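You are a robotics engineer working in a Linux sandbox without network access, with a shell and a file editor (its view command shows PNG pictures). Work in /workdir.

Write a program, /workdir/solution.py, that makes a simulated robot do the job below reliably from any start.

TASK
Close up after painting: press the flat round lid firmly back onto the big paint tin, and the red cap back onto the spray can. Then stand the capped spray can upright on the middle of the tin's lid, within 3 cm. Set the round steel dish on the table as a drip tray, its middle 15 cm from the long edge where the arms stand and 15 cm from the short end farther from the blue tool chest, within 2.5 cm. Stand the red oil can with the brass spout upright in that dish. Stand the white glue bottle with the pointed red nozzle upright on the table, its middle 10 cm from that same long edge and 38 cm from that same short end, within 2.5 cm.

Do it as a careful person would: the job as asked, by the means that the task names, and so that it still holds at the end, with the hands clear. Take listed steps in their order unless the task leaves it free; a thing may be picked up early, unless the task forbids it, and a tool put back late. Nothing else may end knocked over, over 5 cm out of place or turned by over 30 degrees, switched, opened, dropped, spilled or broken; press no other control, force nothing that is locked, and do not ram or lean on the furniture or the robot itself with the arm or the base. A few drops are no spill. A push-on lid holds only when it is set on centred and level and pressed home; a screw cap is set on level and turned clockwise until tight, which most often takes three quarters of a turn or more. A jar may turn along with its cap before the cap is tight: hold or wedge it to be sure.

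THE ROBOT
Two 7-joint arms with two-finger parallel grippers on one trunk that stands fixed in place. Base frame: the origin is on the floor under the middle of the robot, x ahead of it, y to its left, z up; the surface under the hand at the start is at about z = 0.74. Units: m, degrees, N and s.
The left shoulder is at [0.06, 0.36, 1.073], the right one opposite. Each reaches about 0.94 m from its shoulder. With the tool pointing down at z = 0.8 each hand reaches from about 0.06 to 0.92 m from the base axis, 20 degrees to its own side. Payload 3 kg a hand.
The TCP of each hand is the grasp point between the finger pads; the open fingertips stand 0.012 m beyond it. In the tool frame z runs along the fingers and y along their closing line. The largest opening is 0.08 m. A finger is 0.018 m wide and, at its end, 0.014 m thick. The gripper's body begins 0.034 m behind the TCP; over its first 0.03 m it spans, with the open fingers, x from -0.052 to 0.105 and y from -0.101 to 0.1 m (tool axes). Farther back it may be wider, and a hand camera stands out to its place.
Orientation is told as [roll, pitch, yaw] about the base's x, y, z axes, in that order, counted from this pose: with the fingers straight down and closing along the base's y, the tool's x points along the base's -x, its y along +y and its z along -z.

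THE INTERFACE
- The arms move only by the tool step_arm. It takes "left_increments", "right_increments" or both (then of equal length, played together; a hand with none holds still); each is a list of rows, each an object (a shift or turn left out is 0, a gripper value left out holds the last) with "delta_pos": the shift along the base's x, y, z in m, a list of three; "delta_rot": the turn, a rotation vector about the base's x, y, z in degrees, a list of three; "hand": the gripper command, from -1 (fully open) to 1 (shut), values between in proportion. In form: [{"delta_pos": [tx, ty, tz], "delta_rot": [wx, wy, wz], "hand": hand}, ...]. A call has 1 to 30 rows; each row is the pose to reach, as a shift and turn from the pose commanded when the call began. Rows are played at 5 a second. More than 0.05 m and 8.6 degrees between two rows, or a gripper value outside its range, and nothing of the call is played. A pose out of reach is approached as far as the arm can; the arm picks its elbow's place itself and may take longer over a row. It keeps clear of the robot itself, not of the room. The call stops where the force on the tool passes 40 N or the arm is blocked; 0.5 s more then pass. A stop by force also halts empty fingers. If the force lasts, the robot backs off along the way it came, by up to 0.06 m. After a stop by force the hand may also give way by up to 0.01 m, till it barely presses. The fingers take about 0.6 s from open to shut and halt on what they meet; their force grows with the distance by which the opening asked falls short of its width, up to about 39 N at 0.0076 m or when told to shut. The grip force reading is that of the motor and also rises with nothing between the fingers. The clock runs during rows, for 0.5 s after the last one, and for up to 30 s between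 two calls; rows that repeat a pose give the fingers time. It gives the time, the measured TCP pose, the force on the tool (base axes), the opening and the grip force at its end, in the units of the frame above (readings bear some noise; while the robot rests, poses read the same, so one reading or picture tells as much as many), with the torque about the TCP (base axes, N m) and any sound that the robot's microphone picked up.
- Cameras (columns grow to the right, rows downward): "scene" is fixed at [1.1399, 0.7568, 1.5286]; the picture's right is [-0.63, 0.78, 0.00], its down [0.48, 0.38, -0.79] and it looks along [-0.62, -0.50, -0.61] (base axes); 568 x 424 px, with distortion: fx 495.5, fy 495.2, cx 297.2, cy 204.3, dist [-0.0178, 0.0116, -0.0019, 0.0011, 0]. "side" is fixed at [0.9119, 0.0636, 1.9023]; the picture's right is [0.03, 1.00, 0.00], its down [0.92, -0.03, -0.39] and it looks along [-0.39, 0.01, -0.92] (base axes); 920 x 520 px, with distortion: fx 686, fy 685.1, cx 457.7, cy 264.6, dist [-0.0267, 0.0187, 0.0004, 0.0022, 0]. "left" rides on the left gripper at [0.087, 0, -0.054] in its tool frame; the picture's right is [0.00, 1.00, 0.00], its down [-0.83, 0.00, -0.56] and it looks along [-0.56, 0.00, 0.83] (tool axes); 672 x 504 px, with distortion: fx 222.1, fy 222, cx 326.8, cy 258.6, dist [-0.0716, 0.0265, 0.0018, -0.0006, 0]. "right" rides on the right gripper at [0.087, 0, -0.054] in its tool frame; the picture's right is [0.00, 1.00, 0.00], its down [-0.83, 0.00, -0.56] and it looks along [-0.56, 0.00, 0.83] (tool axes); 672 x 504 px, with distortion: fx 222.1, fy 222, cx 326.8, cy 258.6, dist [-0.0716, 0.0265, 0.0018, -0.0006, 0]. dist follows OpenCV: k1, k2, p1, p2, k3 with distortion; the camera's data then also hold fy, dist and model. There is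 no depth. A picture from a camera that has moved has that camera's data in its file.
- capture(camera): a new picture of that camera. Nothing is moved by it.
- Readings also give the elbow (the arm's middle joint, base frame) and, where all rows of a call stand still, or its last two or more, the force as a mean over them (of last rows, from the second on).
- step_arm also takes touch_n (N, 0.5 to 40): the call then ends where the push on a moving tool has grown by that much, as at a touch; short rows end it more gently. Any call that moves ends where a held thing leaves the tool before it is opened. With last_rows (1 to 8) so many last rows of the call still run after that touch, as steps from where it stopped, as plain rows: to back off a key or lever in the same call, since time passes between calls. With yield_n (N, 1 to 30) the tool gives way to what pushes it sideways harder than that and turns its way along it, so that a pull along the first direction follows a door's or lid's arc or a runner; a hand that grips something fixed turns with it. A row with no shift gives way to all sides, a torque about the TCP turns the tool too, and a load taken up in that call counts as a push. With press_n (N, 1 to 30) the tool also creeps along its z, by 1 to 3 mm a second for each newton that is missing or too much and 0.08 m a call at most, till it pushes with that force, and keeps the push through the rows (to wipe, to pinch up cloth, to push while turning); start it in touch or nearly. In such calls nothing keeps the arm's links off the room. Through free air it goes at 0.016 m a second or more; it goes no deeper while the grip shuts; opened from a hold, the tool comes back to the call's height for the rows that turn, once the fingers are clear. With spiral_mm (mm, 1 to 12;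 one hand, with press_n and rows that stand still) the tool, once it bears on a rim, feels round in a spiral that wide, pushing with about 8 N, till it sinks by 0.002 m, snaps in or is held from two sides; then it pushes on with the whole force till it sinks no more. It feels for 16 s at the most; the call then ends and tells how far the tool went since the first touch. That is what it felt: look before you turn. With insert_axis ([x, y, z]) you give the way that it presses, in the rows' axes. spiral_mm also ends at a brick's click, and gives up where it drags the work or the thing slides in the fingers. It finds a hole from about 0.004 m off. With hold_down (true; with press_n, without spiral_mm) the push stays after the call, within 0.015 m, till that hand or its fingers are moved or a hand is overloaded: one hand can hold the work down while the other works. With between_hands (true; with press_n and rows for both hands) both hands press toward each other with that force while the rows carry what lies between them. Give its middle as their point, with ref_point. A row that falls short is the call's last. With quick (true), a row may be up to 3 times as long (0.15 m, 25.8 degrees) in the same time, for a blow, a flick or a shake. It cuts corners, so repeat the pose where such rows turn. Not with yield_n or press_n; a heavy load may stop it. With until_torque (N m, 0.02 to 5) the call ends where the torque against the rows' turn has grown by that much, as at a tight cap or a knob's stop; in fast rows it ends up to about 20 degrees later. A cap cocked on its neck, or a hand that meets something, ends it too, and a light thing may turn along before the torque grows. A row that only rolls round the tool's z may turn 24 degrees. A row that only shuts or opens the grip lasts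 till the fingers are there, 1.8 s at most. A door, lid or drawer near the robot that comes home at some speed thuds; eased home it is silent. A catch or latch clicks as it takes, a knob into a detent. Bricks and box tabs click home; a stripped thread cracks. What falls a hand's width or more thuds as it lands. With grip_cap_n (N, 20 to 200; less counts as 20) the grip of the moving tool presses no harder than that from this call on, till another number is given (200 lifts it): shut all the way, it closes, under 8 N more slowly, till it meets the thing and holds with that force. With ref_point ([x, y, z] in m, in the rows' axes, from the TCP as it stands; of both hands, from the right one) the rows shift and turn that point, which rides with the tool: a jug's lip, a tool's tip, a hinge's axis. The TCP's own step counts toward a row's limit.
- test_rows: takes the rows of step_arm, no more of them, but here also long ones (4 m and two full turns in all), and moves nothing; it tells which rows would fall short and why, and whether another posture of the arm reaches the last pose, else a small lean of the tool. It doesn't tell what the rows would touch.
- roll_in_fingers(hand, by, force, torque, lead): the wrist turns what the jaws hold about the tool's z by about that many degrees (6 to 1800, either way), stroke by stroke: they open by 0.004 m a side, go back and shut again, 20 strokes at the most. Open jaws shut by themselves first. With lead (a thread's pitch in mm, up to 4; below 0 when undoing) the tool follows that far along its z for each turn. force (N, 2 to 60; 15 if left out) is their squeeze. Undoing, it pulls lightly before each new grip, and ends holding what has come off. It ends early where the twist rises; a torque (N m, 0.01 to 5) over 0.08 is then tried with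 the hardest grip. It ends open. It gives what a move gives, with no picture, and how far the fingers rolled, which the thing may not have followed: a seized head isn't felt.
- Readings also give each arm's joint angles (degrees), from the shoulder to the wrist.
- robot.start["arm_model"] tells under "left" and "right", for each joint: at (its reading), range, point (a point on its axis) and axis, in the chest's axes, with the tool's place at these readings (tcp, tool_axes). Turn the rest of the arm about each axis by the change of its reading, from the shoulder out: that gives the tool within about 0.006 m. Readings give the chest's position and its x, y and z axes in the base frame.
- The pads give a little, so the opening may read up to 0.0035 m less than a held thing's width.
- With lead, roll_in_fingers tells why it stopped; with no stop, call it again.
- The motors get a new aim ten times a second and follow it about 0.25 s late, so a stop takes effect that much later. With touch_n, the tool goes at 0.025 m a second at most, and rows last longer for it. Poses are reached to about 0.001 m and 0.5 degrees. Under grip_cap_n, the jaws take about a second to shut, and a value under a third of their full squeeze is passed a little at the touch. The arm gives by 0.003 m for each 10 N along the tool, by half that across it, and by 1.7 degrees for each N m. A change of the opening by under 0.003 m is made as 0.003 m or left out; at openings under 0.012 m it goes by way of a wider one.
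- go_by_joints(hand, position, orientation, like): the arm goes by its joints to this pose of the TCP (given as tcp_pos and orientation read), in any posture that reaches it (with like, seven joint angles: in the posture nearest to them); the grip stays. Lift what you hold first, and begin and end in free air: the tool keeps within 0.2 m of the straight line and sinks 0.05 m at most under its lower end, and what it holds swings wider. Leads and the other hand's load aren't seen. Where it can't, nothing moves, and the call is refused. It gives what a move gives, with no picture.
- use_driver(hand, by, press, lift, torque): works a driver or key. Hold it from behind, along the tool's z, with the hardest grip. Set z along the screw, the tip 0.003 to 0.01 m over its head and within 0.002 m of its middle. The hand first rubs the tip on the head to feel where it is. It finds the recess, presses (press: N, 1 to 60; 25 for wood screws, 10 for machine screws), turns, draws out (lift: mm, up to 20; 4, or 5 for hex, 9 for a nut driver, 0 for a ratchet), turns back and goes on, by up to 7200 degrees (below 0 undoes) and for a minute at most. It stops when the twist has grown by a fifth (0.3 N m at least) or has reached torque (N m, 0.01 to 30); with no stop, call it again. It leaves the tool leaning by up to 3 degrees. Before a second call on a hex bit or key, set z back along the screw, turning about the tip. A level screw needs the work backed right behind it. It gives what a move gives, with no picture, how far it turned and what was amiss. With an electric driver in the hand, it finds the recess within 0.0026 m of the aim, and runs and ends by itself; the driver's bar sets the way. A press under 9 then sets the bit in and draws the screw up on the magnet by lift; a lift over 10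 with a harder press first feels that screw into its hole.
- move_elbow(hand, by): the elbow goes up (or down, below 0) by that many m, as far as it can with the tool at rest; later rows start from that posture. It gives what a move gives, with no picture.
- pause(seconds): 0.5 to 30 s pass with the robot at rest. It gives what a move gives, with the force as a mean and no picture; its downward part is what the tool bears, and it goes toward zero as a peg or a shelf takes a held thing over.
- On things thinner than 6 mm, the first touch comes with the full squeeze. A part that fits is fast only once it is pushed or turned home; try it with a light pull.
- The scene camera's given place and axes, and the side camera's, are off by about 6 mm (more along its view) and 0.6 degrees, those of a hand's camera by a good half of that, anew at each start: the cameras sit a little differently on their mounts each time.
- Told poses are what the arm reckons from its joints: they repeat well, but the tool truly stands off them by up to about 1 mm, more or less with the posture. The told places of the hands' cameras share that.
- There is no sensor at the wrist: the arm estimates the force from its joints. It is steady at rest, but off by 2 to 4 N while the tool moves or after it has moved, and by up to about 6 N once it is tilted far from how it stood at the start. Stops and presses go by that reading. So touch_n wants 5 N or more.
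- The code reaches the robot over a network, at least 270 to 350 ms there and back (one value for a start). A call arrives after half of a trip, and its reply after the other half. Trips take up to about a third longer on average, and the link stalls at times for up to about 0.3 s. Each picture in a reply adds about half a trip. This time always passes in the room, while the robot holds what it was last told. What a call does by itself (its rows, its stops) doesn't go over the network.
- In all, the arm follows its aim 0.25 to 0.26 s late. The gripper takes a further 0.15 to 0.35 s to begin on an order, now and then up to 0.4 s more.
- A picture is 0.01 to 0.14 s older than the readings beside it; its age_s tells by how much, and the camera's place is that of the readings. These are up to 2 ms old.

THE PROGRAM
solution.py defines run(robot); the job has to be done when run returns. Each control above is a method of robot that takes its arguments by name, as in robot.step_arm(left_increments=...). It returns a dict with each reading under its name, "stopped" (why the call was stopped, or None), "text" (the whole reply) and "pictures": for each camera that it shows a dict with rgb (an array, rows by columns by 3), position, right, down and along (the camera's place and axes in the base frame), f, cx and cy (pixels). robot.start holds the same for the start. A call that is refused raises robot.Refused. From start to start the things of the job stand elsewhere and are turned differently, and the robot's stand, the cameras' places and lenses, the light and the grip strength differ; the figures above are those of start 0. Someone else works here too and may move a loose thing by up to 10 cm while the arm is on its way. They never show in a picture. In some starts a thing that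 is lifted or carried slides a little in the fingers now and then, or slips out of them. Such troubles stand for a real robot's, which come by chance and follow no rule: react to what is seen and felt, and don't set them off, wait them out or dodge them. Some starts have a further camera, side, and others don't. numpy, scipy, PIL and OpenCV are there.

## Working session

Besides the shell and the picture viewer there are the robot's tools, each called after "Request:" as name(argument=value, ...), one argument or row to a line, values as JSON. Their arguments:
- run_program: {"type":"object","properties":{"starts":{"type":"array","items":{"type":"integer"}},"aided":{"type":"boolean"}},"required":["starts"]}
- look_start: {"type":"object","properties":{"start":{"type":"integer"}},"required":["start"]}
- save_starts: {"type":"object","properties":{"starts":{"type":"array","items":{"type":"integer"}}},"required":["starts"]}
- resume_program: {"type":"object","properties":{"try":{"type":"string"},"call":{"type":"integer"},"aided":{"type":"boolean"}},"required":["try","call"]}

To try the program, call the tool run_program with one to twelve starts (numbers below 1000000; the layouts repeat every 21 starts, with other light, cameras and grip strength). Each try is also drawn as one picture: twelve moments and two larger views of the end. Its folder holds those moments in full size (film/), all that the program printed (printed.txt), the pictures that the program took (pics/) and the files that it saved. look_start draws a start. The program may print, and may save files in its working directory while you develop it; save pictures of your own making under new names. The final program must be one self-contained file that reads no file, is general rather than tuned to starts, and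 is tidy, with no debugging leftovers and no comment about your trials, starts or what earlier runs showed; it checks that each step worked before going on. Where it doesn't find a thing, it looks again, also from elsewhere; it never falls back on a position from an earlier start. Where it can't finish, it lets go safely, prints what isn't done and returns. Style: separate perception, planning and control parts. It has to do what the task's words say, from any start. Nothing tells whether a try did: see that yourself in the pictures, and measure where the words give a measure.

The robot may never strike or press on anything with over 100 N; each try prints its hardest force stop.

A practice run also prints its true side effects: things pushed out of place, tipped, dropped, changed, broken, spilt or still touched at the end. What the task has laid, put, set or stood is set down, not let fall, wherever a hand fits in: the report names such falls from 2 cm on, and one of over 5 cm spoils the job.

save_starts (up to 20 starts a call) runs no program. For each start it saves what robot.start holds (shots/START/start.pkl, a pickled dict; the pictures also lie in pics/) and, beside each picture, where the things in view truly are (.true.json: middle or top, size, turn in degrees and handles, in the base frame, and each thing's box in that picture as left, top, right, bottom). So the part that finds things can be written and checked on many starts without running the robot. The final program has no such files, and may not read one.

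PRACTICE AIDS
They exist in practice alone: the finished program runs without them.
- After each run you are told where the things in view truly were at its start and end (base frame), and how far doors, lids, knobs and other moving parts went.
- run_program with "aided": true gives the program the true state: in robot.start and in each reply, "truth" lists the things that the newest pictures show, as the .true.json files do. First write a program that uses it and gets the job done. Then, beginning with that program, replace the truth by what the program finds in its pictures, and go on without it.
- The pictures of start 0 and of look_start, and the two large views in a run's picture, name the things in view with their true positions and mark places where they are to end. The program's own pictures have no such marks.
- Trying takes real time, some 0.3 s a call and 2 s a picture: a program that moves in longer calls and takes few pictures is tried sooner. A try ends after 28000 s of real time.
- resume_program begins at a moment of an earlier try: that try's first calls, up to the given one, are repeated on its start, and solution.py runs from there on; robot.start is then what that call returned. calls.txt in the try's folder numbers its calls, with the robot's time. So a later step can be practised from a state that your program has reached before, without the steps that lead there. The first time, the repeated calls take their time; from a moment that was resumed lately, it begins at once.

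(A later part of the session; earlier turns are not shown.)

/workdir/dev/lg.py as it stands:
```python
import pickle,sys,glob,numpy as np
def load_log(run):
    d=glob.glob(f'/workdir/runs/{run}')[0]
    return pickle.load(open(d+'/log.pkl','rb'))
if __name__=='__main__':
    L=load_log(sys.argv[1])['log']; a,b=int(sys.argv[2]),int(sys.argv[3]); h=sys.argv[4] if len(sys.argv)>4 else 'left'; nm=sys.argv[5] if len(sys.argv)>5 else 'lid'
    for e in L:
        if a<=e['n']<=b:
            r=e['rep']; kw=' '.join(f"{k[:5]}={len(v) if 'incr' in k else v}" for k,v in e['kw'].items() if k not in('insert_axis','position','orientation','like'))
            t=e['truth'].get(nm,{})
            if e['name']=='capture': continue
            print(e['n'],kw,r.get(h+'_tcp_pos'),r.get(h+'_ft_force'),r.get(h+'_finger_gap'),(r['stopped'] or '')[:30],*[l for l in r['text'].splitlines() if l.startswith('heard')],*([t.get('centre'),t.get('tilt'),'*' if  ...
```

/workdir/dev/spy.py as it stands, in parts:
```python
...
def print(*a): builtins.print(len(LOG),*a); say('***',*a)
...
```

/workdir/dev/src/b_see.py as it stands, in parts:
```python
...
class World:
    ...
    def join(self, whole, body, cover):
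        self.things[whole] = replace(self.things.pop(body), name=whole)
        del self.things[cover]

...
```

```bash
cd /workdir/dev; sed -n 420,460p src/e_job.py; python3 - <<'E'
from lg import *
L=load_log('024_start13')
print(L.keys())
for e in L['log']:
    if 148<=e['n']<=170:
        r=e['rep']; print(e['n'],e['name'],{k:(len(v) if 'incr' in k else v) for k,v in e['kw'].items()}, [k for k in e if k not in('n','name','kw','rep','truth','fresh')], e.get('tag'))
        if 'left_tcp_pos' in r: print('   L',r['left_tcp_pos'],r['left_orientation'],'R',r['right_tcp_pos'],r['right_orientation'],r['stopped'])
E
cat /workdir/runs/024_start13/say.txt | tail -20; sed -n 150,170p /workdir/runs/024_start13/calls.txt; cat spy.py
```

```text
            slide = (seat - self.world.thing("lid").foot) * (1 - UP)
            if level_distance(seat, self.world.seat("lid")) > 0:
                continue
            if np.linalg.norm(slide) > TIN_RADIUS:
                raise Trouble("the lid is not on the tin")
            if np.linalg.norm(slide) < 0.0027 or self.link.heard("snap"):
                break
            inside_rim = shifted(pose, -0.063 * unit(slide))
            arm.move([shifted(inside_rim, 0.02 * UP), inside_rim])
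            arm.feel(shifted(inside_rim, -0.02 * UP))
            arm.bear_down(8, 0.6, slide + 0.002 * unit(slide))
            self.world.things["lid"] = Thing("lid", seat)
            arm.shift(0.015 * UP)
        return pose

    def press_lid(self, arm):
        pose = self.seat_lid(arm)
        arm.move(pose)
        arm.feel(shifted(pose, -0.02 * UP))
        arm.press_home((15, 25, 30, 33, 35, 37))
        arm.shift(HOVER * UP)
        if not self.link.heard("snap"):
            self.world.refresh(self.look_round(pose[:3]), ("tin", "lid"))
            raise Trouble("the lid did not snap home")
        self.world.join("closed tin", "tin", "lid")


def run(robot):
    job = Job(robot)
    try:
        job.do()
    except Trouble as trouble:
        print(f"Trouble: {trouble}")
    job.give_up()
    for name in job.undone():
        print(f"Not done: {STEPS[name]}.")
dict_keys(['log', 'start', 'cams', 'table', 'clutter', 'belief'])
148 capture {'camera': 'scene'} ['tag', 'pics', 'belief', 'lost', 'aim', 'load'] bring
149 step_arm {'left_increments': 1} ['tag', 'pics', 'belief', 'lost', 'aim', 'load'] bring
   L [0.4803, -0.0247, 0.9101] [0.1, -37.8, -75.4] R [0.4296, -0.7595, 1.1403] [0.1, 0.0, 0.1] None
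150 step_arm {'left_increments': 16, 'touch_n': 6.0} ['tag', 'pics', 'belief', 'lost', 'aim', 'load'] bring
   L [0.4801, -0.0246, 0.8811] [0.1, -37.8, -75.4] R [0.4295, -0.7596, 1.1402] [0.1, 0.0, 0.1] stopped in row 13 (left hand): the force on the tool changed by as much as was asked; the commanded pose now lies on the row's line, as far along as the tool got
151 step_arm {'left_increments': 1} ['tag', 'pics', 'belief', 'lost', 'aim', 'load'] leave/let_go
   L [0.4802, -0.0246, 0.8813] [0.2, -37.8, -75.4] R [0.4295, -0.7596, 1.1402] [0.1, 0.0, 0.1] None
152 step_arm {'left_increments': 6} ['tag', 'pics', 'belief', 'lost', 'aim', 'load'] leave/let_go
   L [0.4805, -0.0242, 0.9615] [0.1, -37.9, -75.4] R [0.4295, -0.7595, 1.1403] [0.1, 0.0, 0.1] None
153 capture {'camera': 'left'} ['tag', 'pics', 'belief', 'lost', 'aim', 'load'] leave
154 capture {'camera': 'scene'} ['tag', 'pics', 'belief', 'lost', 'aim', 'load'] leave
155 step_arm {'left_increments': 22} ['tag', 'pics', 'belief', 'lost', 'aim', 'load'] inspect/park
   L [0.466, 0.1948, 1.0093] [0.4, -27.9, -54.6] R [0.4295, -0.7597, 1.1402] [0.1, 0.0, 0.1] None
156 step_arm {'left_increments': 26} ['tag', 'pics', 'belief', 'lost', 'aim', 'load'] inspect/park
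   L [0.4651, 0.2044, 1.0095] [0.4, -27.9, -53.7] R [0.4296, -0.7595, 1.1402] [0.1, 0.0, 0.2] None
157 step_arm {'left_increments': 17} ['tag', 'pics', 'belief', 'lost', 'aim', 'load'] inspect/park
   L [0.4645, 0.211, 1.0106] [0.6, -27.6, -52.9] R [0.4295, -0.7595, 1.1403] [0.1, 0.0, 0.1] None
158 step_arm {'left_increments': 25} ['tag', 'pics', 'belief', 'lost', 'aim', 'load'] inspect/park
   L [0.4639, 0.2179, 1.0106] [1.0, -27.3, -52.6] R [0.4296, -0.7597, 1.1401] [0.1, 0.0, 0.1] None
159 step_arm {'left_increments': 17} ['tag', 'pics', 'belief', 'lost', 'aim', 'load'] inspect/park
   L [0.4632, 0.2241, 1.0114] [1.4, -27.6, -51.9] R [0.4294, -0.7597, 1.1402] [0.1, 0.0, 0.1] None
160 step_arm {'left_increments': 24} ['tag', 'pics', 'belief', 'lost', 'aim', 'load'] inspect/park
   L [0.4624, 0.2311, 1.0114] [1.3, -27.6, -51.4] R [0.4295, -0.7597, 1.1402] [0.1, 0.0, 0.1] None
161 step_arm {'left_increments': 16} ['tag', 'pics', 'belief', 'lost', 'aim', 'load'] give_up/park
   L [0.462, 0.2376, 1.0119] [1.7, -27.2, -50.8] R [0.4295, -0.7599, 1.14] [0.1, 0.0, 0.1] None
162 step_arm {'left_increments': 24} ['tag', 'pics', 'belief', 'lost', 'aim', 'load'] give_up/park
   L [0.4611, 0.2454, 1.0127] [1.7, -27.2, -50.0] R [0.4295, -0.7596, 1.1402] [0.1, 0.0, 0.2] None
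[97 219.3] bring closed tin True [1.36, 1.37, 1.2, 1.18] [0.7047 0.3944 0.74  ] tilt 0 d [ 4.9 -0.9 -0. ]
[103 230.4] leave capped can True [1.8, 1.8, 1.75, 0.79] [0.7041 0.3947 0.9005] tilt 0 d [ 0.6 -0.  -0. ]
[103 230.4] leave dish False [0.98, 0.99, 0.79, 0.76] [ 0.611  -0.3055  0.74  ] tilt 0 d [0. 0. 0.]
[106 239.7]     go_by_joints bring/pick/reach_for [] [25.3, -0.5, -26.7] from [25.3, -0.4, -26.7]
[109 245.1] bring/pick dish True [1.63, 1.64, 1.63, 0.81] [ 0.6128 -0.3059  0.74  ] tilt 0 d [ 1.8 -0.4  0. ]
[115 255.1] bring dish True [1.24, 1.4, 0.99] [ 0.5351 -0.2547  0.7696] tilt 1 d [ 4.6 -0.1  0.3]
[121 264.7] leave dish True [1.68, 1.68, 0.79, 1.19] [ 0.5302 -0.2552  0.74  ] tilt 0 d [-0.5 -0.7  0. ]
[124 269.7] bring/pick oil True [1.63, 1.61, 1.63, 1.44] [ 0.4895 -0.0288  0.74  ] tilt 0 d [-0.   0.4 -0. ]
[130 281.9] bring oil True [1.77, 1.36, 1.14] [ 0.5308 -0.2564  0.8092] tilt 0 d [ 1.3 -0.4 -0.2]
[130 281.9] bring dish True [1.45, 1.45, 0.9, 1.4] [ 0.5293 -0.2552  0.74  ] tilt 0 d [-0.9  0.1 -0. ]
[136 294.4] leave oil True [1.56, 1.59, 1.59, 0.39] [ 0.5299 -0.2543  0.754 ] tilt 0 d [-0.4  1.1 -0. ]
[139 304.8]     go_by_joints bring/pick/reach_for [] [-17.6, -0.8, 27.7] from [-17.6, -0.8, 27.7]
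[142 310.0] bring/pick glue True [1.85, 1.86, 0.42, 1.29] [0.8002 0.2261 0.74  ] tilt 0 d [-0.1  0.7  0. ]
[148 324.9] bring glue True [1.6, 1.09, 1.58] [ 0.4845 -0.0245  0.7706] tilt 1 d [ 2.2 -0.4  0.6]
[148 324.9] bring closed tin True [0.94, 1.26, 1.26, 0.3] [0.6992 0.3975 0.74  ] tilt 0 d [-5.5  3.1  0. ]
[154 335.0] leave glue True [1.66, 1.66, 1.18, 0.43] [ 0.481 -0.024  0.74 ] tilt 0 d [-0.7  0.5  0. ]
[156 341.8] *** Trouble: step_arm was refused: row 1 steps farther than a row can; nothing moved
[158 345.0] *** Trouble: step_arm was refused: row 1 steps farther than a row can; nothing moved
[160 348.1] *** Trouble: step_arm was refused: row 1 steps farther than a row can; nothing moved
[162 351.2] end
150 331.4 s step_arm
151 332.9 s step_arm
152 335.0 s step_arm
153 335.5 s capture
154 336.1 s capture
155 340.4 s step_arm
156 341.8 s step_arm
157 343.7 s step_arm
158 345.0 s step_arm
159 346.8 s step_arm
160 348.1 s step_arm
161 349.9 s step_arm
162 351.2 s step_arm


# ---------------- development harness (not part of the final program)
import pickle, time, traceback, sys, builtins
NAMES={'paint tin':'tin','spray can':'can','steel parts dish':'dish','oil can':'oil','glue bottle':'glue'}
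OUT=open('say.txt','w'); LOG=[]; TRUE={}
def true_things(reply):
    out={}
    for t in reply.get('truth') or []:
        n=NAMES.get(t['name'])
        if t['name']=='lid': n='lid' if t['size'][0]>0.09 else 'cap'
        if t['name']=='table front strip': n='strip'
        if n: out[n]=t
    return out
def where():
    f=sys._getframe(2); names=[]
    while f:
        if isinstance(f.f_locals.get('self'),Job) and f.f_code.co_name not in('do','attempt','take_step','<listcomp>','look','watch','w'): names.append(f.f_code.co_name)
        f=f.f_back
    return '/'.join(names[::-1])
def say(*a): builtins.print(f"[{len(LOG)} {JOB.link.readings['clock']}]",*a,file=OUT,flush=True)
def print(*a): builtins.print(len(LOG),*a); say('***',*a)
class Spy:
    def __init__(s,robot):
        s.r=robot; s.start=dict(robot.start); s.Refused=robot.Refused; TRUE.update(true_things(robot.start))
        if NO_SIDE(robot): s.start['pictures']={k:v for k,v in s.start['pictures'].items() if k!='side'}
    def __getattr__(s,name):
        def f(**kw):
            rep=getattr(s.r,name)(**kw)
            new=true_things(rep); TRUE.update(new)
            LOG.append(dict(n=len(LOG)+1,name=name,tag=where(),kw=kw,rep={k:v for k,v in rep.items() if k not in('pictures','truth')},truth=dict(TRUE),fresh=list(new),
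                pics={k:{a:b for a,b in v.items() if a!='rgb'} for k,v in rep.get('pictures',{}).items()},
                belief={n:(t.foot,t.axes) for n,t in JOB.world.things.items()},lost=dict(JOB.world.lost),aim={h:a.aim for h,a in JOB.arms.items()},
                load={h:(a.load.name,a.load.foot,a.load.axes) for h,a in JOB.arms.items() if a.load}))
            h=[l for l in rep['text'].splitlines() if l.startswith('heard')]
            if h or name in('move_elbow','go_by_joints'): say('   ',name,where(),h,*([rep[kw['hand']+'_joint angles'][:3],'from',JOB.link.readings[kw['hand']+'_joint angles'][:3]] if 'hand' in kw else []))
            return rep
        return f
def NO_SIDE(robot): return False
_adopt=World.adopt
def adopt(self,options,*a,**k):
    name=options[0][0].name; old=self.things.get(name); r=_adopt(self,options,*a,**k); t=self.things.get(name)
    say(where(),name,r,[round(float(o[1]),2) for o in options],*([t.foot,f'tilt {t.tilt:.0f}'] if t else []),*([ 'd',np.round(1000*(t.foot-old.foot),1)] if old else []))
    return r
World.adopt=adopt
_init=Job.__init__
def init(self,robot):
    global JOB; JOB=self; _init(self,robot)
Job.__init__=init
_run=run
def run(robot):
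    np.set_printoptions(precision=4,suppress=True,linewidth=200)
    try: _run(Spy(robot))
    except Exception: print(traceback.format_exc())
    finally:
        w=JOB.world; say('end')
        pickle.dump(dict(log=LOG,start={k:v for k,v in robot.start.items() if k!='pictures'},cams={k:(c.whites,c.offset) for k,c in JOB.cameras.items()},
            table=w.table and (w.table.corner,w.table.inward,w.table.along),clutter=None if w.clutter is None else w.clutter.astype(np.float16),belief={n:(t.foot,t.axes) for n,t in w.things.items()}),open('log.pkl','wb'))
```

```bash
cd /workdir/dev; cat src/c_plan.py
```

```text
# ======================================================================================
# Planning
# ======================================================================================

STAND_LOW, STAND_HIGH = np.array([-0.3, -0.51, 0.0]), np.array([0.15, 0.51, 0.745])
CLUTTER_HEIGHT = 0.045
MIN_ELBOW_BEND = 40.0
PINCH_DEPTH = 0.008
LID_OVERHANG = 0.047
YAWS = np.arange(-270.0, 271.0, 15.0)

# Holds across a thing's axis: the width, and for each hold the fingers' slant from the axis, the
# height on the axis, how far short of the axis the TCP stays so that the palm is clear, and a cost.
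CAP_HOLDS = [(0, 0.027, 0, 0), (12, 0.03, 0, 0.8), (24, 0.033, 0, 1.6), (36, 0.037, 0, 2.4), (50, 0.036, 0.004, 4)]
SIDE_HOLD = (90, 0.13, 0.006, 5)
HOLDS = {
    "cap": (0.065, CAP_HOLDS),
    "capped can": (0.065, [(slant, CAN_SHOULDER + height, short, cost) for slant, height, short, cost in CAP_HOLDS]
                   + [SIDE_HOLD]),
    "can": (0.065, [(50, 0.141, 0, 0), (60, 0.141, 0, 0.3), SIDE_HOLD]),
    "glue": (0.029, [(38, 0.1405, 0, 0.1), (48, 0.1405, 0, 0.3), (60, 0.1405, 0, 0.7)]),
}
# Room to leave under a carried thing that can slide far in the fingers without leaving them.
SAG = {"cap": 0.02, "capped can": 0.01}

# The gripper's body, cameras and wrist as balls in the tool frame: x, y, z, radius.
HAND_BALLS = np.array(
    [(0, y, -0.068, 0.032) for y in np.linspace(-0.072, 0.072, 7)]
    + [(x, y, -0.045, 0.011) for x in (-0.01, 0.01) for y in np.linspace(-0.091, 0.091, 11)]
    + [(0, y, -0.088, 0.016) for y in (-0.088, 0.088)]
    + [(-0.035, 0, -0.062, 0.026), (0.095, 0, -0.066, 0.028), (0.06, 0, -0.09, 0.018)]
    + [(0, 0, z, 0.048) for z in (-0.125, -0.165, -0.205, -0.24)])
# One finger, from its pad outward.
FINGER_BALLS = np.array([(0, 0.008, 0.004, 0.008), (0, 0.01, -0.01, 0.009), (0, 0.015, -0.024, 0.012)])


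class Kinematics:
    """One arm's forward and inverse kinematics, for many poses at a time."""

    def __init__(self, start, hand):
        model = start["arm_model"][hand]
        chest, chest_axes = np.array(start["chest position"]), np.array(start["chest axes"])
        self.rest = np.radians(model["at"])
        self.low, self.high = np.radians(model["range"]).T
        self.points = chest + np.array(model["point"]) @ chest_axes
        self.axes = unit(np.array(model["axis"]) @ chest_axes)
        self.tcp = chest + np.array(model["tcp"]) @ chest_axes
        self.tool = Rotation.from_matrix((np.array(model["tool_axes"]) @ chest_axes).T).as_matrix()
        self.shoulder = self.points[0]
        self.mirror = np.sign(self.axes[0, 2])

    def forward(self, joints):
        """The TCPs, the tools' axes, and a point on and the direction of each joint's axis."""
        turn, shift = np.tile(np.eye(3), (len(joints), 1, 1)), np.zeros((len(joints), 3))
        points, axes = [], []
        for point, axis, angle in zip(self.points, self.axes, (joints - self.rest).T):
            points.append(turn @ point + shift)
            axes.append(turn @ axis)
            turn = turn @ Rotation.from_rotvec(np.outer(angle, axis)).as_matrix()
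            shift = points[-1] - turn @ point
        return turn @ self.tcp + shift, turn @ self.tool, np.stack(points, 1), np.stack(axes, 1)

    def solve(self, poses):
        """Elbow-up joint angles for the poses, and the degrees left to a limit (below 0: out of reach)."""
        wanted = tool_axes(poses)
        way = bearing(poses[:, :3] - 0.2 * wanted[:, :, 2] - self.shoulder)
        joints = np.tile([0.0, 20.0, 0.0, 110.0, 0.0, 50.0, 0.0], (len(poses), 1))
        joints[:, 0], joints[:, 6] = self.mirror * way, self.mirror * (way - poses[:, 5])
        joints = np.radians(joints)
        for step in range(16):
            lean = min(1.0, step / 7)
            tcp, tool, points, axes = self.forward(joints)
            aim = tool_axes(poses * [1, 1, 1, lean, lean, 1])
            place = poses[:, :3] + 0.2 * (aim - wanted)[:, :, 2]
            twist = Rotation.from_matrix(aim @ tool.transpose(0, 2, 1)).as_rotvec()
            error = np.hstack([place - tcp, 0.3 * twist])
            rates = np.concatenate([np.cross(axes, tcp[:, None] - points), 0.3 * axes], axis=2)
            normal = rates.transpose(0, 2, 1) @ rates + 1e-4 * np.eye(6)
            change = (rates @ np.linalg.solve(normal, error[..., None]))[..., 0]
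            joints += change / np.maximum(1, np.abs(change).max(1, keepdims=True) / 0.5)
        room = np.degrees(np.minimum(joints - self.low, self.high - joints).min(1)) - 4
        room = np.minimum(room, np.degrees(joints[:, 3]) - MIN_ELBOW_BEND)
        return joints, np.where(np.linalg.norm(error, axis=1) < 1e-3, room, -1.0)

    def posture(self, pose):
        return np.degrees(self.solve(pose[None])[0][0])

    def ready_pose(self, pose):
        """A pose high in free air, with the arm pointing toward this pose."""
        way = bearing(pose[:3] - self.shoulder)
        return np.r_[self.shoulder + 0.56 * heading(way) + 0.12 * UP, 0, 0, np.clip(pose[5], way - 90, way + 90)]

    def forearm_balls(self, joints):
        _, _, points, axes = self.forward(joints)
        wrist, run, bulge = points[:, 5], points[:, 3] - points[:, 5], self.mirror * axes[:, 5]
        balls = [(0, 0, 0.055), (0.5, 0.02, 0.055), (0.65, 0, 0.06), (0.8, 0, 0.06), (1, 0, 0.07),
                 (0, 0.08, 0.05), (0.15, 0.085, 0.04), (0.3, 0.07, 0.04)]
        centres = np.stack([wrist + share * run + out * bulge for share, out, _ in balls], axis=1)
        return centres, np.array([radius for _, _, radius in balls])

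    def body_balls(self, joints, gap):
        """The whole arm as balls in the base frame, for one set of joint angles."""
        tcp, tool, points, _ = (part[0] for part in self.forward(joints[None]))
        hand = gripper_balls(gap)
        forearm, radii = self.forearm_balls(joints[None])
        upper_arm = np.vstack([np.linspace(points[3], points[1], 5), np.linspace(points[1], points[1] - 0.3 * UP, 4)])
        return np.vstack([np.c_[tcp + hand[:, :3] @ tool.T, hand[:, 3]], np.c_[forearm[0], radii],
                          np.c_[upper_arm, np.full(9, 0.075)]])


def gripper_balls(gap):
    finger = FINGER_BALLS + [0, gap / 2, 0, 0]
    return np.vstack([HAND_BALLS, finger, finger * [1, -1, 1, 1]])


def load_balls(load):
    """Small balls over the skin of the thing in the hand, if any (given in the tool frame)."""
    balls = [np.zeros((0, 4))]
    for a, b, radius in load.rods() if load else ():
        stations = np.linspace(a - SAG.get(load.name, 0) * load.axis, b, 2 + int(np.linalg.norm(b - a) / 0.025))
        if radius > 0.01:
            ring = heading(np.linspace(0, 360, int(radius / 0.004), endpoint=False)) @ load.axes.T
            stations, radius = (stations[:, None] + radius * ring).reshape(-1, 3), 0.0
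        balls.append(np.c_[stations, np.full(len(stations), radius)])
    return np.vstack(balls)


def outside_distance(*excesses):
    """Signed distance to a shape, from how far points lie beyond each of its square-set faces."""
    beyond = np.sqrt(sum(np.maximum(excess, 0) ** 2 for excess in excesses))
    return beyond + np.minimum(functools.reduce(np.maximum, excesses), 0)


def rod_distance(points, a, b, radius):
    offset = points - (a + b) / 2
    along = offset @ unit(b - a)
    across = np.sqrt(np.maximum(np.einsum("...i,...i", offset, offset) - along ** 2, 0))
    return outside_distance(across - radius, np.abs(along) - np.linalg.norm(b - a) / 2)


@dataclass(frozen=True, eq=False)
class Grip:
    """A way to hold a thing: the pose, the opening on the way in, the width held, and a cost."""
    pose: np.ndarray
    opening: float
    width: float
    cost: float = 0.0

    def holds(self, gap):
        return gap > 0.001 and abs(gap - self.width) < 0.006


@dataclass(frozen=True, eq=False)
class Goal:
    """Where a thing is to stand, on what, and a place that its spout should not point at."""
    foot: np.ndarray
    support: str = "table"
    shun: np.ndarray = None


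@dataclass(frozen=True, eq=False)
class Transfer:
    hand: str
    grip: Grip
    place: np.ndarray


def wall_grips(dish):
    return [Grip(np.r_[dish.point(0, 0.032) + 0.0695 * heading(yaw + 90 * side), -19 * side, 0, yaw], 0.036, 0.003)
            for yaw in YAWS for side in (1, -1)]


def spout_grips(oil):
    grips = []
    for station, roll, lean, flip in itertools.product((2, 3), range(-90, 91, 30), range(-45, 46, 15), (0, 180)):
        ahead, up = unit(SPOUT[station + 1] - SPOUT[station - 1])
        axes = oil.axes @ turned([roll * ahead, 0, roll * up]) @ turned([0, lean, 0]) @ turned(flip * UP) @ TOOL_DOWN
        cost = abs(lean + 5) / 30 + abs(roll) / 20 + 2 * (station - 2) + flip / 900
        grips += [Grip(pose_of(oil.point(*SPOUT[station]), axes, near_yaw), 0.05, 0.0085, cost)
                  for near_yaw in (-180, 180) if axes[2, 2] < -0.4]
    return grips


def axis_grips(thing):
    grips = []
    width, holds = HOLDS[thing.name]
    for slant, height, short, cost in holds:
        if thing.tilt < 5:
            turns = [(0, -slant, yaw) for yaw in YAWS]
        else:
            turns = [(0, (thing.tilt - slant) * (-1) ** half_turns, bearing(thing.axis) + 180 * half_turns)
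                     for half_turns in range(-2, 3)]
        poses = [np.r_[thing.point(0, height), turn] for turn in turns]
        for pose, roll in itertools.product(poses, (0,) if thing.tilt < 5 else (0, 20, -20)):
            pose = swung(pose, pose[:3], roll * thing.axis)
            grips.append(Grip(shifted(pose, -short * tool_axes(pose)[:, 2]), min(width + 0.04, FULL_GAP), width,
                              cost + abs(roll) / 10))
    return grips


def grips_on(thing):
    """The ways to hold a thing: the dish by its wall, the oil can by its spout, the rest across the axis."""
    if thing.name != "oil":
        return wall_grips(thing) if thing.name == "dish" else axis_grips(thing)
    grips = spout_grips(thing)
    balls, poses = gripper_balls(grips[0].opening), np.array([grip.pose for grip in grips])
    points = poses[:, None, :3] + balls[:, :3] @ tool_axes(poses).transpose(0, 2, 1)
    way_down = points + np.multiply.outer(np.arange(0, 0.06, 0.008), UP)[:, None, None]
    clearances = np.min([rod_distance(way_down, *rod) - balls[:, 3] for rod in thing.rods()], axis=(0, 1, 3))
    return list(itertools.compress(grips, clearances > 0.002))


def placing(pose, load, foot):
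    """The pose, turned as little as may be from this one, in which the load stands upright at foot."""
    pose = swung(pose, pose[:3], load.carried_to(pose).righting)
    return shifted(pose, foot - load.carried_to(pose).foot)


class Planner:
    """Chooses hands, grips and routes that the arms can reach and that keep clear of everything."""

    def __init__(self, start, world):
        self.arms = {hand: Kinematics(start, hand) for hand in HANDS}
        self.world = world

    def clearances(self, points, radii, ignore):
        """For rows of balls: the least clearance of each row to each obstacle."""
        distances = [np.min([rod_distance(points, *rod) for rod in thing.rods()], axis=0)
                     for name, thing in self.world.things.items() if name not in ignore]
        distances.append(outside_distance(*np.moveaxis(np.maximum(STAND_LOW - points, points - STAND_HIGH), -1, 0)))
        height = points[..., 2] - TABLE_Z
        if self.world.table is not None and "table" not in ignore:
            from_edge, from_end = self.world.table.measure(points)
            distances.append(outside_distance(-from_edge, -from_end, height))
        if "clutter" not in ignore:
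            distances.append(outside_distance(self.world.clutter_distance(points), height - CLUTTER_HEIGHT))
        return np.stack([(distance - radii).min(1) for distance in distances], axis=1)

    def hand_clearances(self, poses, gap, load, ignore):
        balls = np.vstack([gripper_balls(gap), load_balls(load)])
        points = poses[:, None, :3] + balls[:, :3] @ tool_axes(poses).transpose(0, 2, 1)
        return self.clearances(points, balls[:, 3], (*ignore, load and load.name))

    def survey(self, hand, poses, gap, load=None, ignore=()):
        """For each pose: the joints' room, and the clearance to each obstacle (rows by obstacles)."""
        joints, room = self.arms[hand].solve(poses)
        forearm = self.clearances(*self.arms[hand].forearm_balls(joints), (*ignore, load and load.name))
        return room, np.minimum(forearm, self.hand_clearances(poses, gap, load, ignore))

    def strain(self, hand, poses, gap, load=None, ignore=(), rises=(0.0, 0.04, 0.09)):
        """A cost for coming down to each pose from above; infinite where that can't be done."""
        cost = np.zeros(len(poses))
        for rise in rises:
            live = np.isfinite(cost)
            if not live.any():
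                break
            room, clearance = self.survey(hand, shifted(poses[live], rise * UP), gap, load, ignore)
            clearance = clearance.min(1)
            here = 3 * np.maximum(0, 1 - room / 25) ** 2 + 6 * np.maximum(0, 1 - clearance / 0.04) ** 2
            cost[live] = np.where((room > 0) & (clearance > 0.003), np.maximum(cost[live], here), np.inf)
        return cost

    def twist(self, hand, poses):
        """A small cost for turning the hand away from where the arm points."""
        return np.abs(poses[:, 5] - bearing(poses[:, :3] - self.arms[hand].shoulder)) / 200

    def best_pose(self, hand, poses, gap, costs=0.0, ignore=(), rises=(0.0, 0.04, 0.09)):
        poses = np.array(poses)
        cost = costs + self.strain(hand, poses, gap, ignore=ignore, rises=rises) + self.twist(hand, poses)
        if not np.isfinite(cost.min()):
            raise Trouble(f"the {hand} hand has no clear pose near {np.round(poses[0, :3], 2)}")
        return poses[np.argmin(cost)]

    def best_place(self, hand, pose, load, opening, goal, ignore=()):
        """The cost and the best pose with which to stand the load, now held at pose, at the goal."""
        turns = np.arange(-180.0, 181.0, 15.0)
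        places = placing(pose, load, goal.foot) + np.outer(turns, [0, 0, 0, 0, 0, 1])
        places[:, :3] = goal.foot - tool_axes(places) @ load.foot
        cost = (self.strain(hand, places, opening, load, (*ignore, "table", goal.support))
                + self.twist(hand, places) + np.abs(turns) / 200)
        if goal.shun is not None:
            cost += np.maximum(0, tool_axes(places) @ load.axes[:, 0] @ unit(goal.shun - goal.foot) - 0.3) * 2
        return cost.min(), places[np.argmin(cost)]

    def in_the_way(self, thing, goal):
        """A thing without which this one could be stood at the goal, and that can itself be moved; or None."""
        for other in self.world.others(thing.name):
            if other.name in (*HOLDS, "dish", "oil") and other.name != goal.support and self.transfer(thing, goal, (other.name,)):
                return other
        return None

    def transfer(self, thing, goal, ignore=()):
        """The best hand, grip and end pose that stand the thing at the goal, or None."""
        grips = grips_on(thing)
        picks = np.array([grip.pose for grip in grips])
        close_by = (*ignore, thing.name, "table" if thing.tilt < 45 else "clutter")
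        best, best_cost = None, np.inf
        for hand in HANDS:
            costs = (self.strain(hand, picks, grips[0].opening, ignore=close_by) + self.twist(hand, picks)
                     + [grip.cost for grip in grips] + level_distance(goal.foot, self.arms[hand].shoulder))
            for index in np.argsort(costs)[:60]:
                if costs[index] >= best_cost:
                    break
                grip = grips[index]
                cost, place = self.best_place(hand, grip.pose, thing.relative_to(grip.pose), grip.opening, goal, ignore)
                if costs[index] + cost < best_cost:
                    best, best_cost = Transfer(hand, grip, place), costs[index] + cost
        return best

    def route(self, hand, start, goal, gap, load=None, ignore=()):
        """Waypoints from start to goal: up, across (round things or over them) and straight down."""
        end_room, end_clearance = self.survey(hand, np.array([start, goal]), gap, load, ignore)

        def roomy(poses, clearance, margin):
            allowed = [clear - 0.003 + 0.3 * level_distance(poses, end)[:, None]
                       for end, clear in zip((start, goal), end_clearance)]
            return (clearance >= np.minimum(margin, np.minimum(*allowed))).all(1)

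        def passable(poses, margin):
            room, clearance = self.survey(hand, poses, gap, load, ignore)
            return roomy(poses, clearance, margin) & (room > min(0, end_room[0] - 1e-3))

        span = goal - start
        across = np.r_[unit(np.cross(UP, span[:3] + [1e-6, 0, 0])), 0, 0, 0]
        vias = [[]] + [[start + np.r_[share * span[:3], turn * span[3:]] + aside * across]
                       for share in (0.25, 0.5, 0.75) for turn in (0, share, 1)
                       for aside in (0, 0.06, -0.06, 0.12, -0.12, 0.2, -0.2)]
        rises = np.outer(np.arange(0, 0.45, 0.01), [0, 0, 1, 0, 0, 0])
        for margin in (0.025, 0.012):
            ceilings = [end[2] + rises[np.logical_and.accumulate(passable(end + rises, margin)), 2].max(initial=0)
                        for end in (start, goal)]
            options = []
            for z, via in itertools.product(min(start[2], goal[2]) + rises[::2, 2], vias):
                first, last = (at_height(end, np.clip(z, end[2], top)) for end, top in zip((start, goal), ceilings))
                path = np.array([start, first, *(at_height(pose, max(pose[2], z)) for pose in via), last, goal])
                length = np.linalg.norm(np.diff(path[:, :3], axis=0), axis=1).sum()
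                if via or z < max(ceilings) + 0.02:
                    options.append((length + 0.1 * len(via) + (z if load else 0), path))
            options.sort(key=lambda option: option[0])
            for batch in (options[:4], options[4:40], options[40:]):
                paths = [path for _, path in batch]
                probes = np.array([spread(path[1:-1], np.array([4, 2, 6, 3, 5, 1, 7]) / 8) for path in paths])
                hopeful = np.arange(len(paths))
                for probe in range(7):
                    if len(hopeful):
                        poses = probes[hopeful, probe]
                        hopeful = hopeful[roomy(poses, self.hand_clearances(poses, gap, load, ignore), margin)]
                for path in (paths[index] for index in hopeful[::1 + len(hopeful) // 80]):
                    count = 2 + int(path_length(path)[-1] / 0.012)
                    if passable(np.vstack([path, spread(path, np.linspace(0, 1, count))]), margin).all():
                        return path[1:]
        raise Trouble(f"the {hand} hand has no clear route to {np.round(goal[:3], 2)}")

    def lid_pinches(self, hand, middle):
        """Poses that pinch, from the side, the part of the lid that overhangs the long edge."""
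        side = self.arms[hand].mirror
        ways = bearing(self.world.table.inward) + side * np.array([20.0, 27.0, 34.0])
        places = at_height(middle, TABLE_Z + LID_HEIGHT / 2) - (LID_RADIUS - PINCH_DEPTH) * heading(ways)
        return np.array([np.r_[place, 90 * side, 0, way - 90 * side] for place, way in zip(places, ways)])

    def lid_ledge(self, hand, lid):
        """The waypoints along which to slide the lid until it overhangs where the hand can pinch it."""
        table = self.world.table
        from_edge, from_end = table.measure(lid.foot)
        best, best_cost = None, np.inf
        for slide in np.arange(-0.2, 0.45, 0.03):
            ledge = table.place(LID_RADIUS - LID_OVERHANG, from_end + slide)
            pinches = self.lid_pinches(hand, ledge)
            pinches[:, :3] -= 0.05 * tool_axes(pinches)[:, :, 2]
            reach = self.strain(hand, pinches, 0.03, ignore=("lid", "table"), rises=(0, 0.1, 0.2)).min()
            for turn_off in (None, 0.5, 0.0, 1.0):
                via = [] if turn_off is None else [table.place(0.05 if turn_off < 1 else from_edge, from_end + turn_off * slide)]
                path = np.array([lid.foot, *via, ledge])
                trail = np.vstack([np.linspace(a, b, 12) for a, b in zip(path, path[1:])])
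                free = self.floor_room(trail, ("lid",)) - LID_RADIUS
                cost = reach + 3 * abs(slide) + 0.2 * len(via) + 300 * max(0, min(0.015, free[0]) - free.min())
                if cost < best_cost:
                    best, best_cost = path[1:], cost
        if best is None:
            raise Trouble("there is no place along the table's edge where the lid can be pinched")
        return best

    def lid_laying(self, hand, lid_in_hand):
        """The pose that lays the pinched lid on the tin's rim, the lower finger just clear of the wall."""
        side, tin = self.arms[hand].mirror, self.world.things["tin"]
        ways = side * np.arange(-30.0, 121.0, 10.0)
        places = tin.point(0, TIN_HEIGHT + LID_HEIGHT / 2) - (TIN_RADIUS + FINGERTIP + 0.005) * heading(ways)
        poses = np.array([np.r_[place, 90 * side, 0, way - 90 * side] for place, way in zip(places, ways)])
        backed = np.c_[places - 0.04 * heading(ways), poses[:, 3:]]
        cost = (self.strain(hand, poses, 0.03, lid_in_hand, ("tin", "clutter"), rises=(0, 0.04))
                + self.strain(hand, backed, 0.03, ignore=("tin", "lid", "clutter")) + np.abs(side * ways - 45) / 60)
        if not np.isfinite(cost.min()):
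            raise Trouble("the hand has no room to lay the lid on the tin")
        return poses[np.argmin(cost)]

    def floor_room(self, places, ignore):
        """How far places on the table are from whatever else stands there."""
        room = [self.world.clutter_distance(places)]
        for name, thing in self.world.things.items():
            if name not in ignore:
                room += [level_distance(places, point) - radius
                         for a, b, radius in thing.rods() for point in np.linspace(a, b, 4)]
        return np.min(room, axis=0)

    def lookouts(self, hand, place):
        """Poses from which the hand's camera looks at a place from different sides."""
        facing = bearing(place - self.arms[hand].shoulder)
        for yaw in (facing - 75, facing, facing + 75):
            poses = np.array([np.r_[at_height(place - back * heading(yaw) - short * heading(facing), TABLE_Z + height), 0, 0, yaw]
                              for back in (0.05, 0.12) for short in (0, 0.1, 0.2, 0.35) for height in (0.28, 0.35, 0.43)])
            with contextlib.suppress(Trouble):
                yield self.best_pose(hand, poses, FULL_GAP, 10 * np.linalg.norm(poses[:, :3] - place, axis=1), rises=(0,))

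    def spare_place(self, thing, keep_free):
        """The nearest roomy place on the table for a thing that has to wait."""
        places = self.world.table_places(thing.foot, 0.5, 0.02)
        room = np.min([self.floor_room(places, (thing.name,)), np.minimum(*self.world.table.measure(places)) + 0.05,
                       *(level_distance(places, place) - DISH_RADIUS for place in keep_free)], axis=0)
        crowding = np.maximum(0, radius_of(thing.name) + 0.08 - room)
        return Goal(places[np.argmin(level_distance(places, thing.foot) + 10 * crowding)])


def path_length(path):
    """The running length of a path of poses; a turn counts as the sweep of a point far out on the hand."""
    steps = np.diff(path, axis=0)
    sizes = np.maximum(np.linalg.norm(steps[:, :3], axis=1), np.linalg.norm(steps[:, 3:], axis=1) * 0.0058)
    return np.r_[0, np.cumsum(sizes + 1e-9)]


def pose_distance(a, b):
    return path_length(np.array([a, b]))[-1]


def spread(path, shares):
    """The poses at these shares of a path's length."""
    lengths = path_length(path)
    return np.stack([np.interp(shares * lengths[-1], lengths, column) for column in np.transpose(path)], axis=1)
```

```bash
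cd /workdir/dev; python3 - <<'E'
from lg import *
np.set_printoptions(precision=3,suppress=True,linewidth=200)
L=load_log('024_start13')
for e in L['log']:
    if 152<=e['n']<=162 and e['name']=='step_arm':
        r=e['rep']; print(e['n'],e['aim']['left'], r['left_joint angles'])
        rows=e['kw']['left_increments']; print('  first',np.array(rows[0]['delta_pos']),np.array(rows[0]['delta_rot']),'last',np.array(rows[-1]['delta_pos']),np.array(rows[-1]['delta_rot']))
        if e['n'] in(155,156,157): print('\n'.join(l for l in r['text'].splitlines() if not l.startswith(('left_','right_','chest'))))
print(L['start']['arm_model']['left']['range'])
print([k for k in L['log'][155]['rep']])
E
cat /workdir/runs/024_start13/printed.txt
```

```text
152 [  0.48   -0.025   0.881   0.085 -37.8   -75.366] [16.9, 22.7, 10.7, 112.5, -126.3, -29.8, 86.4]
  first [0.    0.    0.005] [0. 0. 0.] last [0.   0.   0.08] [0. 0. 0.]
155 [  0.48   -0.025   0.961   0.085 -37.8   -75.366] [-71.3, 6.7, 82.9, 127.7, -157.1, -32.9, 118.6]
  first [-0.     0.007  0.002] [0.312 0.084 0.645] last [-0.05   0.785  0.179] [24.732 32.169 72.448]
clock: 340.4
left hand out of reach, approached as far as the arm can: row 8 (row 8: joint 6, 7 at its end (1 is at the shoulder); short by 0.045 m and 5.0 degrees)
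left joints allow a turn about the tool's z of: [330.0, 0.0]
stops so far: 1, the hardest at 40 N
156 [  0.466   0.195   1.009   0.368 -27.9   -54.501] [-78.2, 6.4, 88.4, 128.5, -156.5, -32.9, 117.7]
  first [-0.     0.007  0.002] [0.26  0.193 0.632] last [-0.018  0.283  0.065] [ 9.075 10.769 27.115]
clock: 341.8
left hand out of reach, approached as far as the arm can: row 2 (row 2: joint 6, 7 at its end (1 is at the shoulder); short by 0.009 m and 1.0 degrees)
left joints allow a turn about the tool's z of: [330.0, 0.0]
stops so far: 1, the hardest at 40 N
157 [  0.465   0.204   1.01    0.368 -27.9   -53.601] [-84.0, 6.1, 93.4, 129.0, -156.6, -33.0, 117.8]
  first [-0.     0.007  0.002] [0.261 0.2   0.633] last [-0.035  0.556  0.13 ] [12.702 25.992 52.506]
clock: 343.7
left hand out of reach, approached as far as the arm can: row 2 (row 2: joint 6, 7 at its end (1 is at the shoulder); short by 0.018 m and 2.0 degrees)
left joints allow a turn about the tool's z of: [330.0, 0.0]
stops so far: 1, the hardest at 40 N
158 [  0.465   0.211   1.011   0.553 -27.6   -52.753] [-88.3, 6.5, 97.2, 129.3, -158.1, -33.0, 118.9]
  first [-0.     0.007  0.002] [0.26  0.208 0.637] last [-0.017  0.275  0.065] [ 8.653 10.911 26.248]
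159 [  0.464   0.218   1.011   0.923 -27.301 -52.357] [-94.8, 7.1, 103.3, 130.0, -159.1, -32.3, 119.9]
  first [-0.     0.006  0.002] [0.247 0.207 0.618] last [-0.034  0.542  0.129] [11.61  25.782 51.333]
160 [  0.463   0.224   1.011   1.29  -27.603 -51.556] [-97.8, 7.5, 105.5, 130.4, -159.3, -32.4, 119.7]
  first [-0.     0.007  0.002] [0.261 0.23  0.649] last [-0.017  0.268  0.064] [ 8.188 11.273 25.652]
161 [  0.462   0.231   1.011   1.198 -27.602 -51.081] [-103.6, 7.0, 110.3, 130.8, -159.0, -32.6, 119.4]
  first [-0.     0.007  0.002] [0.263 0.235 0.652] last [-0.032  0.529  0.129] [11.181 26.269 50.06 ]
162 [  0.462   0.238   1.012   1.57  -27.204 -50.389] [-107.7, 7.4, 113.4, 131.2, -159.4, -32.6, 119.5]
  first [-0.     0.007  0.002] [0.25  0.235 0.634] last [-0.016  0.261  0.064] [ 7.777 11.321 25.075]
[[-164.0, 164.0], [-99.0, 99.0], [-164.0, 164.0], [6.0, 174.0], [-164.0, 164.0], [-33.0, 179.0], [-209.0, 119.0]]
['stopped', 'text', 'clock', 'left_tcp_pos', 'left_orientation', 'left_ft_force', 'left_wrist_torque', 'left_finger_gap', 'left_gripper_force', 'left_joint angles', 'left_elbow', 'left hand out of reach, approached as far as the arm can', 'right_tcp_pos', 'right_orientation', 'right_ft_force', 'right_wrist_torque', 'right_finger_gap', 'right_gripper_force', 'right_joint angles', 'right_elbow', "left joints allow a turn about the tool's z of", 'chest position', 'chest axes', 'stops so far']
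156 Trouble: step_arm was refused: row 1 steps farther than a row can; nothing moved
158 Trouble: step_arm was refused: row 1 steps farther than a row can; nothing moved
160 Trouble: step_arm was refused: row 1 steps farther than a row can; nothing moved
```

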